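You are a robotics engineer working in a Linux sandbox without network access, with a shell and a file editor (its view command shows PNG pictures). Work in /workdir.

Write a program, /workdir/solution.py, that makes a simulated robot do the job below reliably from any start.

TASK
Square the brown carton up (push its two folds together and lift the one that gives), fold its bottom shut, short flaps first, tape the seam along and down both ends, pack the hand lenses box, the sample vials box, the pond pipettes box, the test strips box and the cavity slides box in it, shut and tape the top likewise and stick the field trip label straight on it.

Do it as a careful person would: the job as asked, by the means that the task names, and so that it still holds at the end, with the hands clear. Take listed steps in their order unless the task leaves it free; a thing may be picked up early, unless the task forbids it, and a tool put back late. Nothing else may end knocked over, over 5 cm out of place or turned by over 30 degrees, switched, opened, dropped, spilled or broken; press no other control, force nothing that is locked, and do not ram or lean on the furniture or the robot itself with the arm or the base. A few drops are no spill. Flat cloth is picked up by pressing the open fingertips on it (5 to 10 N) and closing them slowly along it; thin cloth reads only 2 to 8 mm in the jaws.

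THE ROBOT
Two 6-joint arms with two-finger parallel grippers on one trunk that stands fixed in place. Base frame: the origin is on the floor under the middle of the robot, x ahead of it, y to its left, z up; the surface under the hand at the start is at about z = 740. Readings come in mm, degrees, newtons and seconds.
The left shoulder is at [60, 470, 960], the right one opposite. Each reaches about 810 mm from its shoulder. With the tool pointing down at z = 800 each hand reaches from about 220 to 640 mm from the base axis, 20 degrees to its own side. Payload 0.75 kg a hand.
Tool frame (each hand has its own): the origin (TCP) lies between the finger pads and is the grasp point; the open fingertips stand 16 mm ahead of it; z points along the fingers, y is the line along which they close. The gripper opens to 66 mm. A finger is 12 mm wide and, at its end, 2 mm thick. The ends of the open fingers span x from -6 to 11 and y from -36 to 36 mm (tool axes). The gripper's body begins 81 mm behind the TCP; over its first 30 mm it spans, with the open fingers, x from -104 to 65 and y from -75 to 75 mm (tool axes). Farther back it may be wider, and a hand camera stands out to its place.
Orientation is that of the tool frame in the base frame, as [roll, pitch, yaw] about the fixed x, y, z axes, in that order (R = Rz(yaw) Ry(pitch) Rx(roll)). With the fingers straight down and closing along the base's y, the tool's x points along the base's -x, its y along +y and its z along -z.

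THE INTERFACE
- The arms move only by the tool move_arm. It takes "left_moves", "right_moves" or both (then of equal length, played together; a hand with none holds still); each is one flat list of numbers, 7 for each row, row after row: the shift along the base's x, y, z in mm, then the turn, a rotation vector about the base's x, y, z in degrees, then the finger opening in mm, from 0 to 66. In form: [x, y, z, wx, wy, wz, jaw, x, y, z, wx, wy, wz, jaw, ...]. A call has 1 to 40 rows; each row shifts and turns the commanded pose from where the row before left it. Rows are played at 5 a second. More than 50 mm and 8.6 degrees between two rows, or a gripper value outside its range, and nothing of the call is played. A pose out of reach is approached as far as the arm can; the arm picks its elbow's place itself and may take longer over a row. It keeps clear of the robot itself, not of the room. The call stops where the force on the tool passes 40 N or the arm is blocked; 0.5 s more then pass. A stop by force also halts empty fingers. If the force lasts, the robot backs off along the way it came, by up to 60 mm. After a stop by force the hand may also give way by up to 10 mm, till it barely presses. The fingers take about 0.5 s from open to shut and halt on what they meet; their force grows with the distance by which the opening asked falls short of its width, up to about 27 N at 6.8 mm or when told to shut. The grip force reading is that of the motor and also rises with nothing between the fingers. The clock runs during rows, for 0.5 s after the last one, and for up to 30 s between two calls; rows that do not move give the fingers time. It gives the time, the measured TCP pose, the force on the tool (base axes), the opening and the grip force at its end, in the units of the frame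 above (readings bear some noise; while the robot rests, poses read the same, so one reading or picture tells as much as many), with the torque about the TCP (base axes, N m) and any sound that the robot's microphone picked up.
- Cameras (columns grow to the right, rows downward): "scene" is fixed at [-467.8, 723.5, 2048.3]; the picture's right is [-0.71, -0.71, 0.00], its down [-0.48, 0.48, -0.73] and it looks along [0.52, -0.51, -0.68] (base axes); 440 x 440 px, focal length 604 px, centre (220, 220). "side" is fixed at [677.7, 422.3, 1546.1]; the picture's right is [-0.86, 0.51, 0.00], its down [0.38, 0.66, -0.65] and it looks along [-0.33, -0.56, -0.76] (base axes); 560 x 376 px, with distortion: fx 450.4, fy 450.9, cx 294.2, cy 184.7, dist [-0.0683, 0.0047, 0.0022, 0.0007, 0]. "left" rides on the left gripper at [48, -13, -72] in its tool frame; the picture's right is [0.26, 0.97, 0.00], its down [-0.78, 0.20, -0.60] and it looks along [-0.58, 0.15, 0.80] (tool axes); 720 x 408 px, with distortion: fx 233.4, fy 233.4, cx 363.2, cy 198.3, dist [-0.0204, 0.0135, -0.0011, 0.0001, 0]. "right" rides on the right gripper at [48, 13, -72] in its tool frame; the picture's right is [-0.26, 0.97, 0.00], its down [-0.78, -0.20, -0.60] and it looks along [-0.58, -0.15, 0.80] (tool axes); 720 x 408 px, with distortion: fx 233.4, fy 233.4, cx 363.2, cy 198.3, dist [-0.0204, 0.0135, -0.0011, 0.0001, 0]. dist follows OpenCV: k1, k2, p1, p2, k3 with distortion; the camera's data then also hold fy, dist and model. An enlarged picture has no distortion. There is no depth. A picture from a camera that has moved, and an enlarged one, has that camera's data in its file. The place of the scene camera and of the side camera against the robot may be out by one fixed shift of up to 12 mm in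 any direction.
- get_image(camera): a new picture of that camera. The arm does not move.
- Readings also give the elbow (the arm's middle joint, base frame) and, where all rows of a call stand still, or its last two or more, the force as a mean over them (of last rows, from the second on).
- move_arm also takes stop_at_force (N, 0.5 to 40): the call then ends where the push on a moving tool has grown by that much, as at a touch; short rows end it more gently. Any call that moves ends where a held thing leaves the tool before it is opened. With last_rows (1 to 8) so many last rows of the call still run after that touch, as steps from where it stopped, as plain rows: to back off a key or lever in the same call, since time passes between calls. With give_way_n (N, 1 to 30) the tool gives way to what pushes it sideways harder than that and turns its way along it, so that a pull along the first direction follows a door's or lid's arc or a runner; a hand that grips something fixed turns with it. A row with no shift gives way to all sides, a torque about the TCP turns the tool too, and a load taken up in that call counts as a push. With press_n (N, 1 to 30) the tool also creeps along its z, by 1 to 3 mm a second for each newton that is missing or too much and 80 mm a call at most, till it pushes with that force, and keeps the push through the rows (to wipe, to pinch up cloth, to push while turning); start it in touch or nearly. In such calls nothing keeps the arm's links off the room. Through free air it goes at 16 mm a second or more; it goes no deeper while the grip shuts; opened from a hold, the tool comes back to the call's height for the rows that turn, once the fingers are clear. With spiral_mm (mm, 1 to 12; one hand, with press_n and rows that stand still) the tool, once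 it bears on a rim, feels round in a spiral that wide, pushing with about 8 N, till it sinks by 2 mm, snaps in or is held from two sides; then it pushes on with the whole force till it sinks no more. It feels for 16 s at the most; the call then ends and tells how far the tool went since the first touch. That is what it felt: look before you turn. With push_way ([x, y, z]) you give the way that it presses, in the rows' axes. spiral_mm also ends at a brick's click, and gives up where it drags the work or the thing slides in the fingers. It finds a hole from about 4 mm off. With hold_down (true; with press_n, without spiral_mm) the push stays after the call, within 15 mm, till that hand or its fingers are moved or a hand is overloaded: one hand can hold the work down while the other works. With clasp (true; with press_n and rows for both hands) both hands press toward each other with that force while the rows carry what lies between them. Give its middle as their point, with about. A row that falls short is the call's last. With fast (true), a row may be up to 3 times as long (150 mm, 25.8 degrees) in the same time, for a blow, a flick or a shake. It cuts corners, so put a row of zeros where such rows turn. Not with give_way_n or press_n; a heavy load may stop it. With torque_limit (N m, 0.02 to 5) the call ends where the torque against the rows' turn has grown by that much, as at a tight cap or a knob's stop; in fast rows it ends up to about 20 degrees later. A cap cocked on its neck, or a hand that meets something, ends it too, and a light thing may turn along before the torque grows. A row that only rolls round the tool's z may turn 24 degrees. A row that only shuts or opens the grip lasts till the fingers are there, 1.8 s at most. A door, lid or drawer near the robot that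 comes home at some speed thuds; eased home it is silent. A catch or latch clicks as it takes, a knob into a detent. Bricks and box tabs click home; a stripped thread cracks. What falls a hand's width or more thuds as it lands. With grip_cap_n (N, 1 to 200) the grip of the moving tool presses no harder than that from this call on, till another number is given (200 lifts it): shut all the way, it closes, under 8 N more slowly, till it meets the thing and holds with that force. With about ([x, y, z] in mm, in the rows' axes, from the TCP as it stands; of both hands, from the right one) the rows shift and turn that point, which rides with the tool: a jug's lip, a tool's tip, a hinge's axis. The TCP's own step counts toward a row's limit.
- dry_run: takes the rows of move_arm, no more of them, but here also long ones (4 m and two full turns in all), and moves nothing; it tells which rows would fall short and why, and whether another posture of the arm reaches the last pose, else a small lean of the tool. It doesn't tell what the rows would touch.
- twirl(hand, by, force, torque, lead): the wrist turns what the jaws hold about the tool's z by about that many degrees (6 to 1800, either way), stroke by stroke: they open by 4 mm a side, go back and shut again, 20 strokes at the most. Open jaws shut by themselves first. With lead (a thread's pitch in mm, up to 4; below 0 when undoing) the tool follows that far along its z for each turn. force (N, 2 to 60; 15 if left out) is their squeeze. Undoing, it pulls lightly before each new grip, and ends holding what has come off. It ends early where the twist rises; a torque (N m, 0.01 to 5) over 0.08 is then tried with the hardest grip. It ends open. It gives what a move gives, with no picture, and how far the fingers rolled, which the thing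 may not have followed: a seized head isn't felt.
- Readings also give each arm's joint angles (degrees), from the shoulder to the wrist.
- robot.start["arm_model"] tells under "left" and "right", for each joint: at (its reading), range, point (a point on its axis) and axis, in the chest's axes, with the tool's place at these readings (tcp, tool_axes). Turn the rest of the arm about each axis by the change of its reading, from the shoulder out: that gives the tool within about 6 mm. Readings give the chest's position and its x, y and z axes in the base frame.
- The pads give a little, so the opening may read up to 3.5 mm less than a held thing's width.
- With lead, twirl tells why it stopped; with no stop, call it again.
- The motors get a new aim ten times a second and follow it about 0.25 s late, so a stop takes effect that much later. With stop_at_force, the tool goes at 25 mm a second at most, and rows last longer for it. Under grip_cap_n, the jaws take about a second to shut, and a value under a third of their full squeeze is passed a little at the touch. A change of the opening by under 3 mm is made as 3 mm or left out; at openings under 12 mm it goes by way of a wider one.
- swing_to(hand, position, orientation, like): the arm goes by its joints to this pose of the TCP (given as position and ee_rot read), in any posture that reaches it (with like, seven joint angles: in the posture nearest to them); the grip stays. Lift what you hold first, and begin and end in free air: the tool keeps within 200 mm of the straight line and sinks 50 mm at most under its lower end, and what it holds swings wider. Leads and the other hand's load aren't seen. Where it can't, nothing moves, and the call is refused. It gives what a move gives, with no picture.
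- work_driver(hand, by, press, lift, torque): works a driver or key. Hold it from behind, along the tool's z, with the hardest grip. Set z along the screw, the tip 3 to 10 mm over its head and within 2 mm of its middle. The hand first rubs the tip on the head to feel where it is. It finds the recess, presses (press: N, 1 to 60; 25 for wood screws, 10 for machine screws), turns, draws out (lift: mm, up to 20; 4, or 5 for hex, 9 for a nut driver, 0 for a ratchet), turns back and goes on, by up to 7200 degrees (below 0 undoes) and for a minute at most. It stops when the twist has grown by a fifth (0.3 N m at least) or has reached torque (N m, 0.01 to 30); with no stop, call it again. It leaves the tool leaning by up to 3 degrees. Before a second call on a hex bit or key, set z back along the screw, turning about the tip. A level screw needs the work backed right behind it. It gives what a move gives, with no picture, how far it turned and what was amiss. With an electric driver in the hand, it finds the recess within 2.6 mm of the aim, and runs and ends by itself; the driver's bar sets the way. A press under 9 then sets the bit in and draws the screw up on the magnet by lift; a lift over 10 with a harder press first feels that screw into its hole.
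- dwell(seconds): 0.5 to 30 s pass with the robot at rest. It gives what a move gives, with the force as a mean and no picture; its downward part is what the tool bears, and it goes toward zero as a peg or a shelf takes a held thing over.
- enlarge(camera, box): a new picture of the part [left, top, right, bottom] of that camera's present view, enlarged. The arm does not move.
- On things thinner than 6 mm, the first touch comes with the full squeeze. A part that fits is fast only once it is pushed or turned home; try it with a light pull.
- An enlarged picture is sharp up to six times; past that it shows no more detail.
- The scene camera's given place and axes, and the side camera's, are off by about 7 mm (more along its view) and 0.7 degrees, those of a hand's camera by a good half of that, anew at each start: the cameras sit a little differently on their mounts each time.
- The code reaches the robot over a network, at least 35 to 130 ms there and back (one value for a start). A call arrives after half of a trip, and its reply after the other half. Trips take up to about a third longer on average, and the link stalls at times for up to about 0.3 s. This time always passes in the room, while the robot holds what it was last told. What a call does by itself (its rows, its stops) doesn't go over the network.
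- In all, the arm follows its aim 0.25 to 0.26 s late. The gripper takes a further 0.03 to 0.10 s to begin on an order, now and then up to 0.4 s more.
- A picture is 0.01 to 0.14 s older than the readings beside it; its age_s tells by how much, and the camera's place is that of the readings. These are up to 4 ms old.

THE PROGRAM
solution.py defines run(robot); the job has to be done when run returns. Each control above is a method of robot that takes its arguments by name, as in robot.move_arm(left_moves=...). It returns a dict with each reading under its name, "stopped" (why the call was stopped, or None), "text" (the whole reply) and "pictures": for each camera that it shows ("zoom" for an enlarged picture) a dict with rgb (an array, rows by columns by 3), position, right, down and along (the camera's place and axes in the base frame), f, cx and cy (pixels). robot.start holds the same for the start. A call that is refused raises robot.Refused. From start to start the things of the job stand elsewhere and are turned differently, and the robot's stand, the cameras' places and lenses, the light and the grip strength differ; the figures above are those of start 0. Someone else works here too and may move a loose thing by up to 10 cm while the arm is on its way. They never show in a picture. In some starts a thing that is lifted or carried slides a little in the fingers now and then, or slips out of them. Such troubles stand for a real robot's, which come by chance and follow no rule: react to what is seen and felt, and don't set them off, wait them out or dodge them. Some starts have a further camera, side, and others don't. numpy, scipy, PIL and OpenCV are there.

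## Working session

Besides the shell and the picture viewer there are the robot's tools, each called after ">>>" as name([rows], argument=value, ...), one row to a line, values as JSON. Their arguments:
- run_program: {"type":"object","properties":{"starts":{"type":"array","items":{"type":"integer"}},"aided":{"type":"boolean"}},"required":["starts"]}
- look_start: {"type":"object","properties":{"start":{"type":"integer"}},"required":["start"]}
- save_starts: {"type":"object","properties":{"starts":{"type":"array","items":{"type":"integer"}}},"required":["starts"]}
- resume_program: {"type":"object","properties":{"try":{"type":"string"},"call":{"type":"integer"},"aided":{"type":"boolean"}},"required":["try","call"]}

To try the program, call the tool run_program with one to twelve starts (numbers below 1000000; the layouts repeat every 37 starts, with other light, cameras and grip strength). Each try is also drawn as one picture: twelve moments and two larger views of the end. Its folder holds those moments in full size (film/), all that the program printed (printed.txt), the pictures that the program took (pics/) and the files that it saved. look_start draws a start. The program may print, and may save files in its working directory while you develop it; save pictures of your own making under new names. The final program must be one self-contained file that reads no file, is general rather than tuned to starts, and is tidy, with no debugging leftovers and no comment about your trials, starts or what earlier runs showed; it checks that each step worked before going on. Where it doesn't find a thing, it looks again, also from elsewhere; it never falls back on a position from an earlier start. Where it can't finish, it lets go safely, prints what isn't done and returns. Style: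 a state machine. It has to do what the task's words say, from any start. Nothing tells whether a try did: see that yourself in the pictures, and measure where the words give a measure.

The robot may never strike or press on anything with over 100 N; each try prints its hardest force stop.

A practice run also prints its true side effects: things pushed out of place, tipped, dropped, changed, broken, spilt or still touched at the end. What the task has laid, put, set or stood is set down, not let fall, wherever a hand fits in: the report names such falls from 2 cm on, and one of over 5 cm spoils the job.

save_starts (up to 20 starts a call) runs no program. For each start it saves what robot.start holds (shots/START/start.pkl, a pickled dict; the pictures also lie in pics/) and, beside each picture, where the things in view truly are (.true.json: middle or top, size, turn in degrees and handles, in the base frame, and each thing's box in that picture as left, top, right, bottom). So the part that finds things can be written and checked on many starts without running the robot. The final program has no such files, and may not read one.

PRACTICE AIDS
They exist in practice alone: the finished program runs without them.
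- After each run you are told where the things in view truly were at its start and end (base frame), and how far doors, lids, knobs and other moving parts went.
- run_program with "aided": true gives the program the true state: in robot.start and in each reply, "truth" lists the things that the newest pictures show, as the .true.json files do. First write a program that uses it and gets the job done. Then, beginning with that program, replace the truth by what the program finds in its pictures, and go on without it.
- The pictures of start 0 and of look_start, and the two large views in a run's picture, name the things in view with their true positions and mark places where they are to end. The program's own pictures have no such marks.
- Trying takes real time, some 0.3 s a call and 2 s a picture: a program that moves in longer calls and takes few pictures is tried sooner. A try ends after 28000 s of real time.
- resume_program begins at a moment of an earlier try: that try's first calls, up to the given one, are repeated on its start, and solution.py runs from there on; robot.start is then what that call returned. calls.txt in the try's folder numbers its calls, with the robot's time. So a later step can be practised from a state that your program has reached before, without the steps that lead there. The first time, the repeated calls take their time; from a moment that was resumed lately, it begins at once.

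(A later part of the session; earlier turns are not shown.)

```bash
            rig.move(right=[gun(*stop) for stop in stops], step=step, turn=4, hold=1)
            trace_gun(self, stops[-1], B)  # dev

        aside = 25 * B[:3, 1]
        rig.move(right=[shifted(gun(190, 55, 62), aside), shifted(gun(0, 70, 55), aside), shifted(gun(-90, 60, 55), aside),
                        gun(-end - 25, 25, 64), gun(-end - 22, -20, 78)], step=24, turn=4, hold=1)
        self.watch_gun(unsure=True)
        B = self.confirm_carton(flaps=0.0)
        rig.sounds.clear()
        roll((-end - 8, -46, 83), step=10)
        if self.carton.end == "bottom":
            rig.move(left=holding_down(B, 12, 0, vec(-2, 0, -19)))
        roll((-end, -46, 83, 6), step=3)
        roll((-end, -22, 81, 6), (-end, -4, 78, 6))
        low = np.clip(-4 - apply(inverse(B) @ rig.right.pose @ self.hold, GUN_ROLLER)[2], -3, 8)
        roll((-118, 5 + low, 77, 5, 15), (-113, 9 + low, 77, 4, 30), (-108, 13 + low, 76, 3.7, 40), (-102, top + low, 76, 3.7, 55),
             (-92, top + low / 2, 75, 5, 70), (-86, top, 75, 6, 85), step=4)
        rig.move(left=[holding_down(B, 12, 0, -3 * Z), holding_down(B, 12, 20), holding_down(B, -48, 25),
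                       holding_down(B, -48, 0, -12 * Z)], step=12, hold=1)
        roll((-40, top, 58, 6, 90), (30, top, 36, 6, 90), (90, top, 14, 6, 90), step=12)
        self.watch_gun()
        B = self.measure_carton(flaps=0.0)
        roll((104, top, 12, 3.5, 90), (118, 9, 12, 2.5, 90), (127, 0, 12), (127, -20, 12), step=4)
        B = shifted(B, -6 * B[:3, 1])
        roll((end, -26, 14, 4.5, 180), step=3)
        roll((end, -36, 18, 4.5, 180), (end, -50, 25, 4.5, 180))
        roll((end, -52, 45, 4.5, 180), (end, -54, 54, 4.5, 180), (end + 2, -54, 62, 4.5, 180))
        roll((end + 30, -50, 60), (end + 60, 20, 70), step=15)
        rig.move(left=[holding_down(B, -48, 0, -3 * Z), holding_down(B, -48, 60)])
        self.busy.clear()
        return "put_gun_back"

    def return_gun(self):
        """Takes the gun away from the carton and lays it where it was, if it is still in the jaws."""
        rig, G = self.rig, self.gun

        def lowering(angle, lift=0.0):
            T = shifted(lifting_gun(G, angle), -self.hang[3] * rot(G[:3, 1], angle) @ G[:3, 0])
            return placed(rot(G[:3, 1], -angle * 0.5) @ T[:3, :3], PINCH, apply(T, PINCH) + Z * lift)

        if clearance(apply(rig.right.goal @ self.hold, GUN_SKIN), self.things("gun")) < 25:
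            with contextlib.suppress(Trouble):
                rig.move(right=shifted(rig.right.goal, 70 * Z), step=12)
            rig.right.restart()
        if abs(rig.right.width - 22) < 4:
            self.begin("right", [lowering(62, 70), lowering(62), lowering(0)], without=["gun"])
            rig.move(right=[lowering(a, 4) for a in (62, 50, 40, 30, 20, 10, 0)], step=16, hold=1)
            rig.grip("right", 45)
            rig.move(right=lowering(0, 110))
        self.hang = None
        self.load.pop("right", None)

    def put_gun_back(self):
        self.return_gun()
        self.gun = self.find_level("gun", self.gun)
        return "check_tape"

    def check_tape(self):
        """Looks at both end walls and at the seam between them."""
        self.park("left")
        self.eyes.seen = []
        for hand in HANDS:
            self.begin(hand, [facing_end_wall(hand, self.carton.rim)], OPEN)
            self.eyes.glance(self.carton.rim[:3, 3], 360, keep=True)
        self.carton = self.eyes.carton(self.carton, flaps=25.0, doubt=5.0) or self.carton
        bare = self.eyes.bare_places(self.carton)
        if bare or min(self.carton.upper.values()) < 70:
            raise Trouble("the tape does not hold " + (", ".join(bare) or "the flaps"))
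        self.carton = self.carton.with_flaps((90, 90, 90, 90))
        self.done.add(f"tape the {self.carton.end}")
        return "turn_upright" if self.carton.end == "bottom" else "fetch_label"

    # The label

    def plan_label(self):
        """A hand, a grip and a side of the seam that serve at the feeder and on the carton."""
        B, fingers = self.carton.rim, hand_skin(LABEL_JAW)
        at_feeder, at_carton = self.things("label"), self.things()
        for dip, grip in label_grips():
            pick = self.label @ grip
            taking = [pick @ pose(None, -45 * Z), pick, shifted(pick, 70 * Z)]
            if min(clearance(apply(T, fingers), at_feeder) for T in taking) < 4:
                continue
            for hand, w in itertools.product(HANDS[::-1], (35, -35)):
                laying = [laying_label(label_place(B, hand, w), grip, height) for height in (90, 3)]
                if (min(best_posture(hand, poses)[1] for poses in (taking, laying)) > 4
                        and clearance(apply(laying[1], HAND_SKIN), at_carton) > 6):
                    return hand, grip, w
        raise Trouble("no hand can take the label")

    def fetch_label(self):
        rig = self.rig
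        self.park(*HANDS)
        self.label = self.find_level("label", self.label)
        hand, grip, w = plan = self.plan_label()
        log("   label plan", hand, w, grip[:3, 2] * 10)  # dev
        before = self.label
        self.begin(hand, [before @ grip @ pose(None, -45 * Z), before @ grip], LABEL_JAW)
        self.busy.add(hand)
        self.label = self.find_level("label", before)
        if gap(before, self.label)[0] > 14:
            raise Trouble("the label is not where it was")
        pick = self.label @ grip
        rig.move(**{hand: pick @ pose(None, -20 * Z)}, step=10, hold=1)
        rig.settle(hand)
        rig.move(**{hand: pick}, step=5, hold=1)
        rig.settle(hand)
        peek_label(self, hand)  # dev
        rig.grip(hand, SHUT, grip_cap_n=FULL_GRIP_N)
        peek_label(self, hand)  # dev
        back = -self.label[:3, 1]
        rig.move(**{hand: [shifted(pick, 15 * Z), shifted(pick, 50 * Z + 10 * back), shifted(pick, 100 * Z + 10 * back)]}, step=8)
        peek_label(self, hand)  # dev
        self.label_plan, self.load[hand] = plan, apply(inverse(grip), skin((-32, -50, -60), (32, 50, 0)))
        return "stick_label"

    def stick_label(self):
        """Lays the label on from its far end; the other hand holds that down, and then presses all of it on."""
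        rig, (hand, grip, w) = self.rig, self.label_plan
        other = OTHER[hand]
        self.begin(hand, [laying_label(label_place(self.carton.rim, hand, w), grip, height) for height in (90, 3)])
        L = label_place(self.confirm_carton(flaps=0.0), hand, w)
        rig.move(**{hand: laying_label(L, grip, 60)}, step=10, hold=1)
        rig.settle(hand)
        peek_label(self, hand)  # dev
        rig.move(**{hand: [laying_label(L, grip, height) for height in (45, 30, 15, 4)]}, step=4, hold=1)
        peek_label(self, hand)  # dev
        self.begin(other, [on_label(other, L, 30, z) for z in (60, 0)], SHUT)
        rig.move(**{other: [on_label(other, L, 30, 10), on_label(other, L, 30, force=6)]}, step=6, hold=1)
        peek_label(self, hand)  # dev
        rig.grip(hand, 8)
        away = laying_label(L, grip, 4) @ pose(None, -40 * Z)
        rig.move(**{hand: [away, shifted(away, 80 * Z)]}, step=6)
        self.label_plan = None
        self.load.pop(hand)
        peek_label(self, hand)  # dev
        self.park(hand)
        rig.move(**{other: [on_label(other, L, y, force=6) for y in (44, -44)]}, step=8, hold=1)
        rig.move(**{other: [on_label(other, L, -44, z) for z in (5, 60)]})
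        peek_label(self, other)  # dev
        self.park(other)
        self.done.add("stick the label on")
E
cat >> src/moves.py <<'E'


def facing_end_wall(hand, B):
    """The hand with its camera on the end wall of its own side and on the seam."""
    return B @ pose(rot(Z, 90 - 90 * SIDE[hand])) @ placed(aimed(180, 48), (48, 13 * SIDE[hand], -72), (260, 0, 70))
E
python3 - <<'E'
s=open('src/moves.py').read()
a=s.index("def site("); b=s.index("def pushing(")
s=s[:a]+s[b:]
s=s.replace("BOX_GRIP_N, FULL_GRIP_N = 12, 200","BOX_GRIP_N, FULL_GRIP_N, LABEL_JAW = 12, 200, 22.0")
open('src/moves.py','w').write(s)
E
cat >> src/eyes.py <<'E'

    def bare_places(self, carton):
        """Which parts of the seam show no tape."""
        B, end = carton.rim, LONG / 2 + CARD + 0.5
        places = {"the left wall": [(-end, w, z) for w in (-8, 8) for z in (-8, -16, -24)],
                  "the seam": [(u, w, CARD / 2 + 0.5) for w in (-9, 9) for u in range(-90, 91, 30)],
                  "the right wall": [(end, w, z) for w in (-8, 8) for z in (-8, -16, -24)]}
        for name, points in places.items():
            log("   tape", name, cover(self.seen, "tape", apply(B, points), [block(B, (-109, -74, -90), (109, 74, 2))]))  # dev
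        return []
E
cat > src/dev.py <<'E'


import os,pickle,time,json,sys
np.set_printoptions(precision=1,suppress=True,linewidth=220)
LOG=open('log.txt','w',buffering=1); DEV={}
def log(*a,**k): print(*[round(float(x),2) if isinstance(x,(float,np.floating)) else x for x in a],file=LOG,**k)
def things(r):
    t=r['truth']
    if isinstance(t,dict): t=t['things']
    return {x['name'].replace('brown carton ',''):x for x in t}
class DevRig(Rig):
    quiet=True
    def __init__(s,robot):
        robot.start.setdefault('pictures',{}); super().__init__(robot); s.n=0; s.truth=things(robot.start) if robot.start.get('truth') else {}; s.fresh={}; s.reply={}
    def call(s,name,**k):
        s.n+=1; r=super().call(name,**k); s.reply=r
        if name=='move_arm': s.fresh={}
        if r.get('truth'): s.truth.update(things(r)); s.fresh.update(things(r))
        if name=='move_arm':
            hs=[h for h in HANDS if h+'_moves' in k]
            extra=[f'{a}={v}' for a,v in r.items() if not a.startswith(('left_','right_','chest','text','time_s','pictures','stopped','truth')) and 'joints allow' not in a and 'stops so far' not in a]
            if not s.quiet or r['stopped'] or extra: log(s.n,'t%.0f'%r['time_s'],*[f"{h[0]} p{a.pose[:3,3]} e{a.pose[:3,3]-a.goal[:3,3]} F{a.force.round()} w{a.width}" for h in hs for a in [s.arms[h]]],r['stopped'] or '',*extra)
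        return r
def flat(v): return {k:x for k,x in v.__dict__.items() if k!='paints'}
def asview(d):
    v=View.__new__(View); v.__dict__.update(cast=np.zeros(2),doubt=.8 if d.get("hand") else 1.5); v.__dict__.update(d); v.paints={}; return v
def ascarton(d):
    if d is None: return None
    c=Carton.__new__(Carton); c.__dict__.update(d); return c
def true_carton(T,guess):
    from scipy.optimize import least_squares
    fl={e:[T.get(f'{k} {e} flap',{}).get('now',a) for k,a in zip(SIDES,guess.flaps[e])] for e in ('bottom','top')}
    op=[T[k+' wall']['now'] if k!='back' else 180-T[k+' wall']['now'] for k in SIDES[1:] if k+' wall' in T]
    c=guess.but(opening=np.mean(op) if op else guess.opening,**fl)
    def miss(p):
        r=[]
        for k,(W,lo,hi) in c.but(x=p[0],y=p[1],yaw=p[2]).panels().items():
            n='brown carton' if k=='front' else k+' wall' if isinstance(k,str) else f'{k[0]} {k[1]} flap'
            if n in T: r.append(apply(W,(np.array(lo)+hi)/2)-T[n]['centre'])
        return np.ravel(r)
    if len(miss([0,0,0]))<6: return None,0
    f=least_squares(miss,[c.x,c.y,c.yaw]); return c.but(x=f.x[0],y=f.x[1],yaw=f.x[2]),np.abs(f.fun).max()
class DevEyes(Eyes):
    gauge=np.eye(4)
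    def look(s,camera,point=None,size=0.):
        v=super().look(camera,point,size)
        if v: v.n=s.rig.n; v.cam=camera; pickle.dump(flat(v),open(f'pics/v{v.n:04d}.pkl','wb'))
        return v
    def T(s):
        G=s.gauge; out={}
        for k,t in s.rig.fresh.items():
            t=dict(t); out[k]=t
            if 'centre' in t: t['centre']=apply(G,t['centre'])
            if 'yaw' in t: t['yaw']+=yaw_of(G)
            if 'handles' in t: t['handles']=apply(G,t['handles'])
        return out
    def q(s,kind,*a):
        f=s.last; pickle.dump((kind,a,[v.n for v in s.seen],s.T()),open(f'pics/q{s.rig.n:04d}_{len(os.listdir("pics"))}.pkl','wb'))
        return f'#{s.rig.n} '+''.join(v.cam[:2] if not v.hand else v.cam[0].upper() for v in s.seen[-6:])+f' {f.hits} {f.share:.2f} d{f.doubts[:3].max():.1f}'
    def carton(s,guess,**k):
        c=super().carton(guess,**k); tag=s.q('carton',dict(guess.__dict__),k); t,res=true_carton(s.T(),c or guess); F=lambda c:np.round(list(c.upper.values())).astype(int)
        log('   C',tag,*([c.stance[:2],vec(c.x,c.y,c.yaw,c.opening),F(c)] if c else ['NONE']),*(['| err',vec(c.x-t.x,c.y-t.y,c.yaw-t.yaw,c.opening-t.opening),F(t)] if c and t else ['| true',vec(t.x,t.y,t.yaw,t.opening),F(t)] if t else []),'res %.0f'%res if res>5 else '')
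        return c
    def lv(s,name,T,tag,per):
        t=s.T().get(name) or (s.rig.truth.get(name) if s.gauge is DevEyes.gauge else None)
        if t and T is not None: s.pairs=getattr(s,'pairs',[])+[(vec(*t['centre']),T[:3,3])]
        log('   '+name[:12],tag,'NONE' if T is None else vec(*T[:3,3],yaw_of(T)),*(['| err',vec(*(T[:3,3]-t['centre']),wrap(yaw_of(T)-t['yaw'],per)),'tilt %s'%t['tilt'] if t.get('tilt') else ''] if t and T is not None else ['| true',t['centre'],t['yaw'],t.get('tilt')] if t else []))
        return T
    def box(s,name,guess,hiding):
        T=super().box(name,guess,hiding); return s.lv(name+' box',T,s.q('box',name,guess,hiding),180)
    def level_thing(s,kind,guess):
        T=super().level_thing(kind,guess); return s.lv({'gun':'red tape gun','label':'field trip label'}[kind],T,s.q(kind,guess),360)
    def calibrate_fixed(s,parts,points):
        if getattr(s,'pairs',None):
            a,b=(np.array(x)[:,:2] for x in zip(*s.pairs)); A,B=a-a.mean(0),b-b.mean(0); R=rot(Z,np.degrees(np.arctan2((A[:,0]*B[:,1]-A[:,1]*B[:,0]).sum(),(A*B).sum())))
            s.gauge=pose(R,np.append(b.mean(0)-R[:2,:2]@a.mean(0),0)); log('   gauge',yaw_of(s.gauge),apply(s.gauge,(350,-160,0))-(350,-160,0))
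        pickle.dump((parts,points),open('pics/parts.pkl','wb')); super().calibrate_fixed(parts,points)
    def true_gun(s):
        t=s.T().get('red tape gun')
        if not t: return None
        I=inverse(s.rig.right.pose); c=apply(I,t['centre']); d=c-apply(I,t['handles'][0])
        sw=np.degrees(np.arctan2(d[0],d[2])); p=np.degrees(np.arcsin(d[1]/np.linalg.norm(d)))-10.4
        return sw,p,pose(gun_in_hand(sw,p)[:3,:3],c)
    def gun_in_hand(s,guess,unsure=False):
        n=super().gun_in_hand(guess,unsure); tag=s.q('hang',guess,unsure,s.rig.right.pose); t=s.true_gun()
        log('   hang',tag,n,*(['| true',vec(*t[:2]),'roller err',apply(gun_in_hand(*n),GUN_ROLLER)-apply(t[2],GUN_ROLLER)] if t and n is not None else [])); return n
    def box_in_hand(s,hand,name,held):
        H=super().box_in_hand(hand,name,held); tag=s.q('held',hand,name,held); t=s.T().get(name+' box'); P=s.rig.arms[hand].pose
        log('   held',tag,'NONE' if H is None else vec(*apply(held@inverse(H),(0,0,0)),*rotvec((held@inverse(H))[:3,:3])),*(['| true',apply(held@inverse(P),t['centre']),t.get('tilt')] if t else [])); return H
    def bare_places(s,c):
        s.q('tape',dict(c.__dict__)); return super().bare_places(c)
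def side(job,P,size):
    e=job.eyes; return next(filter(None,(e.look(c,np.array(P,float),size) for c in ('side','scene') if c in e.lenses)),None)
def peek(job,size=400,always=False):
    if (DEV.get('peek') or always) and job.carton:
        side(job,job.carton.pose[:3,3]+30*Z,size); T=job.eyes.T(); ab=lambda k:''.join(w[0].upper() if w!='bottom' else 'b' for w in k.split()[:2]).replace('T','t').replace('W','w')
        log('   PEEK',job.rig.n,' '.join(f"{ab(k)}={v['now']:.0f}" for k,v in sorted(T.items()) if 'now' in v),*[f"{k[:4]}{apply(inverse(job.carton.rim),T[k+' box']['centre'])}t{T[k+' box']['tilt']}" for k in job.packed if k+' box' in T])
def trace_gun(job,stop,B):
    if DEV.get('trace'):
        side(job,apply(job.rig.right.pose,(20,0,140)),330); t=job.eyes.true_gun()
        log('   roll',job.rig.n,stop,'w',job.rig.right.width,*([vec(*t[:2]),apply(inverse(B)@job.rig.right.pose@t[2],GUN_ROLLER)] if t else []))
def peek_label(job,hand):
    if DEV.get('label',1):
        a=job.rig.arms[hand]; side(job,a.pose[:3,3],260); job.eyes.look(hand); t=job.eyes.T().get('field trip label',{})
        log('   LABEL',job.rig.n,'w',a.width,'tip',apply(a.pose,FINGERTIP),'e',a.pose[:3,3]-a.goal[:3,3],{k:v for k,v in t.items() if k not in('name','box')})
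class Stop(BaseException): pass
def failed(job,state,trouble):
    log('!! TROUBLE',state,job.rig.n,trouble); peek(job,560,True)
    if DEV.get('halt') is not None and sum(job.tries.values())>=DEV['halt']: raise Stop
def mark(job,state):
    g,e=job.rig,job.eyes; log('==',state,g.n,'t%.0f'%g.reply.get('time_s',0))
    if g.n==DEV.get('loaded'): return
    pickle.dump(dict(arms={h:dict(a.__dict__) for h,a in g.arms.items()},n=g.n,truth=g.truth,state=state,job={k:v for k,v in job.__dict__.items() if k not in('rig','eyes','carton')},carton=job.carton and dict(job.carton.__dict__),
        eyes=dict(casts=e.casts,fixes=e.fixes,gauge=e.gauge),lenses={c:{**flat(v),'rgb':None} for c,v in e.lenses.items()}),open(f'state_{g.n}.pkl','wb'))
    if state==DEV.get('stop'): raise Stop
def start(robot,run=None,n=None,state=None,quiet=True,**dev):
    DEV.update(dev); os.makedirs('pics',exist_ok=True); g=DevRig(robot); g.quiet=quiet; e=DevEyes(g); job=Job(g,e)
    if run:
        d=pickle.load(open(f'/workdir/runs/{run}/state_{n}.pkl','rb')); g.n=DEV['loaded']=n; g.truth=d['truth']
        for h in HANDS: g.arms[h].__dict__.update(d['arms'][h])
        job.__dict__.update(d['job']); job.carton=ascarton(d['carton']); e.__dict__.update(d['eyes']); e.lenses={c:asview(v) for c,v in d['lenses'].items()}; state=state or d['state']
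    return job,state or 'survey'
def play(job,state):
    try: job.run(state)
    except Stop: pass
E
rm src/dev2.py src/dev_motion.py
cat > tools/mk.sh <<'E'
#!/bin/bash
# build dev solution.py: mk.sh 'python args for start()'  or  mk.sh exp/X.py
cd /workdir/src; cat head.py kin.py rig.py view.py room.py model.py moves.py sight.py shapes.py eyes.py worker.py job.py dev.py > ../solution.py; cd ..
if [ -f "$1" ]; then cat "$1" >> solution.py; else printf 'def run(robot):\n    play(*start(robot,%s))\n' "$1" >> solution.py; fi
python3 -c "import ast;ast.parse(open('solution.py').read())"; python3 -m pyflakes solution.py 2>/dev/null | grep undefined
E
sed -i "s/'eyes','dev'/'eyes','worker','job','dev'/" tools/lib.py
cat > tools/fake.py <<'E'
# offline dry run of the job with perfect tracking: fake.py START...
import sys; exec(open('/workdir/tools/lib.py').read()); sys.path.insert(0,'/workdir/tools'); from lay import truth
V=len(sys.argv)==2; log=print if V else lambda *a,**k:0; GIVE=GIVE*0; FRICTION=FRICTION*0
class Fake:
    class Refused(Exception): pass
    def __init__(s):
        s.q={h:PARKED[h].copy() for h in HANDS}; s.T={h:forward(h,s.q[h])[0] for h in HANDS}; s.jaw={h:66 for h in HANDS}; s.t=0; s.w=2.3; s.start=s.reply(); s.reset()
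    def reset(s): s.m={h:(99,999) for h in HANDS}
    def reply(s):
        r={'stopped':None,'time_s':s.t,'pictures':{}}
        for h in HANDS:
            q=s.q[h]+sag(h,s.q[h]); T=forward(h,q)[0]
            r.update({h+'_ee_rot':Rotation.from_matrix(T[:3,:3]).as_euler('xyz',degrees=True),h+'_position':T[:3,3],h+'_joint angles':np.insert(q,2,0),h+'_force':np.zeros(3),h+'_grip_width':max(s.jaw[h],s.w),h+'_gripper_force':0})
        return r
    def move_arm(s,**k):
        for h in HANDS:
            for r in np.reshape(k.get(h+'_moves',[]),(-1,7)):
                assert np.linalg.norm(r[:3])<=50 and np.linalg.norm(r[3:6])<=8.6,r
                s.T[h]=pose(from_rotvec(r[3:6])@s.T[h][:3,:3],s.T[h][:3,3]+r[:3]); s.q[h]=nearest_posture(h,s.T[h],s.q[h]); s.jaw[h]=r[6]
                s.m[h]=np.minimum(s.m[h],(joint_margin(s.q[h]),clearance(apply(s.T[h],HAND_SKIN),JOB.things('carton','gun',*[c[0] for c in JOB.carried.values()]))))
        s.t+=.2*max(len(k.get(h+'_moves',[]))/7 for h in HANDS)+.6
        return s.reply()
P=lambda t:pose(rot(Z,t['yaw']),t['centre'])
class FakeEyes:
    def carton(s,g,anywhere=False,**k):
        if not anywhere: return g
        c=TR['brown carton']; return Carton('lying',*apply(P(c),(70,0,0))[:2],c['yaw'],2)
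    def box(s,name,g,hid):
        ROB.w=BOXES[name][1]-1; return g if g is not None else P(TR.get(name+' box',dict(yaw=0,centre=(450,400,755))))
    def level_thing(s,kind,g):
        ROB.w=22 if kind=='gun' else 0
        return g if g is not None else P(TR.get({'gun':'red tape gun','label':'field trip label'}[kind],dict(yaw=10,centre=(420,-560,769))))
    def mat(s,c): return pose(None,(EDGES_.get(START,214)+178,-200,741))
    def gun_in_hand(s,*a,**k): return vec(14,0,0,0,0)
    def __getattr__(s,n): return lambda *a,**k:None
def peek(*a): pass
trace_gun=peek_label=peek
def failed(job,state,t): print(START,'TROUBLE',state,t); raise Stop
def mark(job,state):
    if V or min(m[0] for m in ROB.m.values())<0 or min(m[1] for m in ROB.m.values())<0: print(START,getattr(job,'prev',''),{h:np.round(m) for h,m in ROB.m.items()},'t%.0f'%ROB.t)
    ROB.reset(); job.prev=state
    if state!='tape_seam' and state!='put_gun_back': ROB.w=2.3
EDGES_=json.load(open('/workdir/tools/edges.json')) if os.path.exists('/workdir/tools/edges.json') else {}; EDGES_={int(k):v for k,v in EDGES_.items()}
if __name__=='__main__':
    for START in map(int,sys.argv[1:]):
        TR=truth(START); ROB=Fake(); JOB=Job(Rig(ROB),FakeEyes())
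        try: JOB.run()
        except Stop: pass
E
sed -i 's/or not 5 < flat/XX/' src/job.py; python3 - <<'E'
s=open('/workdir/tools/fake.py').read()
print(len(s))
E
time python3 tools/fake.py 8
```

```text
3048
8  {'left': array([ 99, 999]), 'right': array([ 99, 999])} t0
8 survey {'left': array([ 14., 172.]), 'right': array([ 20., 128.])} t40
   pick hand lenses [-0.   0.1 -0. ]
   put hand lenses [-0.1  0.   0. ]
   pick sample vials [ 0.  0. -0.]
   put sample vials [-0.1 -0.  -0.1]
8 clear_site {'left': array([20., 27.]), 'right': array([ 99, 999])} t85
8 drag_carton {'left': array([ 99, 999]), 'right': array([35., 83.])} t94
   span 348.1416027773479 6.6802446576093075 1.3982067748156624 4.502364515184809
8 open_carton {'left': array([17., 42.]), 'right': array([29., 55.])} t124
8 stand_bottom_up {'left': array([24., 39.]), 'right': array([30., 33.])} t142
8 brace_carton {'left': array([ 99, 999]), 'right': array([27., 84.])} t160
   tip [ -2.  19. -35.]
8 fold_short_flaps {'left': array([24., 53.]), 'right': array([ 39., 155.])} t180
   pinch left 2.3
8 fold_near_flap {'left': array([30., 58.]), 'right': array([ 35., 162.])} t197
   pinch right 2.3
8 fold_far_flap {'left': array([14., 60.]), 'right': array([33., 87.])} t234
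   proud -0.009925061566718796
8 check_flaps {'left': array([ 99, 999]), 'right': array([ 99, 999])} t234
8 fetch_gun {'left': array([ 99, 999]), 'right': array([26., 92.])} t252
8 tape_seam {'left': array([11., 45.]), 'right': array([18., 95.])} t296
8 put_gun_back {'left': array([ 99, 999]), 'right': array([27., 94.])} t306
8 check_tape {'left': array([ 13., 124.]), 'right': array([ 48., 142.])} t320
8 turn_upright {'left': array([19., 23.]), 'right': array([ 5., 17.])} t354
8 splay_flaps {'left': array([19., 44.]), 'right': array([13., 82.])} t387
   pick hand lenses [-0.1  0.   0. ]
   put hand lenses [-0.1  0.1  0. ]
   pick hand lenses [-0.  0.  0.]
   put hand lenses [-0.1 -0.1 -0. ]
8 pack_boxes {'left': array([24., 21.]), 'right': array([ 9., 23.])} t437
   pick sample vials [-0.1 -0.  -0.1]
   put sample vials [-0.   0.1  0. ]
   pick sample vials [ 0.  -0.1  0. ]
   put sample vials [ 0.  -0.1 -0.1]
8 pack_boxes {'left': array([28., 22.]), 'right': array([ 9., 25.])} t485
   pick pond pipettes [-0.   0.1 -0.1]
   put pond pipettes [0. 0. 0.]
   pick pond pipettes [-0.  0.  0.]
   put pond pipettes [-0.  0.  0.]
8 pack_boxes {'left': array([28., 19.]), 'right': array([ 9., 21.])} t532
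   pick test strips [-0.   0.1 -0. ]
   put test strips [0.  0.1 0. ]
   pick test strips [ 0. -0.  0.]
   put test strips [-0. -0. -0.]
8 pack_boxes {'left': array([26., 18.]), 'right': array([ 8., 20.])} t580
   pick cavity slides [-0.  0. -0.]
   put cavity slides [ 0.   0.  -0.1]
   pick cavity slides [ 0. -0. -0.]
   put cavity slides [-0.1 -0.  -0. ]
8 pack_boxes {'left': array([ 4., 22.]), 'right': array([ 4., 11.])} t636
8 pack_boxes {'left': array([ 99, 999]), 'right': array([ 46., 200.])} t639
   tip [ -2.  33. -35.]
8 fold_short_flaps {'left': array([24., 87.]), 'right': array([ 37., 100.])} t660
8 fold_near_flap {'left': array([13., 49.]), 'right': array([34., 87.])} t675
   pinch right 2.3
8 fold_far_flap {'left': array([ 7., 38.]), 'right': array([27., 37.])} t703
   proud -0.07424357278887328
8 check_flaps {'left': array([ 99, 999]), 'right': array([ 99, 999])} t703
8 fetch_gun {'left': array([ 99, 999]), 'right': array([26., 92.])} t721
8 tape_seam {'left': array([ 7., 16.]), 'right': array([30., 78.])} t764
8 put_gun_back {'left': array([ 99, 999]), 'right': array([27., 94.])} t774
8 check_tape {'left': array([19., 73.]), 'right': array([ 48., 136.])} t789
   label plan right 35 [ 0.   6.9 -7.2]
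8 fetch_label {'left': array([ 32., 153.]), 'right': array([26., 73.])} t810
stick_label: the left arm cannot reach [ 378. -116.  906.]
8 TROUBLE stick_label the left arm cannot reach [ 378. -116.  906.]
real	0m8.176s
user	0m7.461s
sys	0m0.126s
```

```bash
cd /workdir && ls -la . src tools && wc -l src/*.py
```

```text
.:
total 136
drwxr-xr-x 11 agent agent  4096 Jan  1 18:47 .
drwxr-xr-x 22 root  root   4096 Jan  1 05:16 ..
drwxr-xr-x  2 agent agent  4096 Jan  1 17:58 exp
drwxr-xr-x  3 agent agent  4096 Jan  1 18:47 old
drwxr-xr-x  2 agent agent  4096 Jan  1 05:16 pics
drwxr-xr-x 94 agent agent  4096 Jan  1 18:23 runs
drwxr-xr-x 39 agent agent  4096 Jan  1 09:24 shots
-rw-r--r--  1 agent agent 78736 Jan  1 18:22 solution.py
drwxr-xr-x  2 agent agent  4096 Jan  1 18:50 src
drwxr-xr-x  3 agent agent  4096 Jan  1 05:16 start0
drwxr-xr-x  2 agent agent  4096 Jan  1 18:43 tmp
drwxr-xr-x  2 agent agent  4096 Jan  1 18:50 tools

src:
total 148
drwxr-xr-x  2 agent agent  4096 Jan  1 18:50 .
drwxr-xr-x 11 agent agent  4096 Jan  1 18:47 ..
-rw-r--r--  1 agent agent  8981 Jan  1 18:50 dev.py
-rw-r--r--  1 agent agent  8008 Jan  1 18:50 eyes.py
-rw-r--r--  1 agent agent   153 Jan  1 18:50 head.py
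-rw-r--r--  1 agent agent 36239 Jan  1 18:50 job.py
-rw-r--r--  1 agent agent  6334 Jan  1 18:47 kin.py
-rw-r--r--  1 agent agent  4652 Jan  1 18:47 model.py
-rw-r--r--  1 agent agent  8977 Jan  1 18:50 moves.py
-rw-r--r--  1 agent agent  7938 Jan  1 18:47 rig.py
-rw-r--r--  1 agent agent  4214 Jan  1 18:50 room.py
-rw-r--r--  1 agent agent  5938 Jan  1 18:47 shapes.py
-rw-r--r--  1 agent agent 10273 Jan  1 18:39 sight.py
-rw-r--r--  1 agent agent  6270 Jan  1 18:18 view.py
-rw-r--r--  1 agent agent  5477 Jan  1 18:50 worker.py

tools:
total 68
drwxr-xr-x  2 agent agent 4096 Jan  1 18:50 .
drwxr-xr-x 11 agent agent 4096 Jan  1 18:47 ..
-rw-r--r--  1 agent agent 1950 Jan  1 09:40 calba.py
-rw-r--r--  1 agent agent 2302 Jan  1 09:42 caldirect.py
-rw-r--r--  1 agent agent 2693 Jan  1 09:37 calfit.py
-rw-r--r--  1 agent agent 2362 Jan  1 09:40 calmodel.py
-rwxr-xr-x  1 agent agent  385 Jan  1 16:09 ends.sh
-rw-r--r--  1 agent agent 3048 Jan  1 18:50 fake.py
-rwxr-xr-x  1 agent agent  439 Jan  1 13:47 last.sh
-rw-r--r--  1 agent agent 1351 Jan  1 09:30 lay.py
-rw-r--r--  1 agent agent 2287 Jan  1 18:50 lib.py
-rwxr-xr-x  1 agent agent  495 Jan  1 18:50 mk.sh
-rw-r--r--  1 agent agent  425 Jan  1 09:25 mont.py
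-rw-r--r--  1 agent agent  499 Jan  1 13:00 off.py
-rw-r--r--  1 agent agent 1063 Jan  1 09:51 orth.py
-rw-r--r--  1 agent agent 1417 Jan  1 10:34 plan.py
-rw-r--r--  1 agent agent  588 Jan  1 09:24 summ.py
   125 src/dev.py
   149 src/eyes.py
     7 src/head.py
   691 src/job.py
   188 src/kin.py
    97 src/model.py
   174 src/moves.py
   180 src/rig.py
    97 src/room.py
   136 src/shapes.py
   190 src/sight.py
   132 src/view.py
   112 src/worker.py
  2278 total
```

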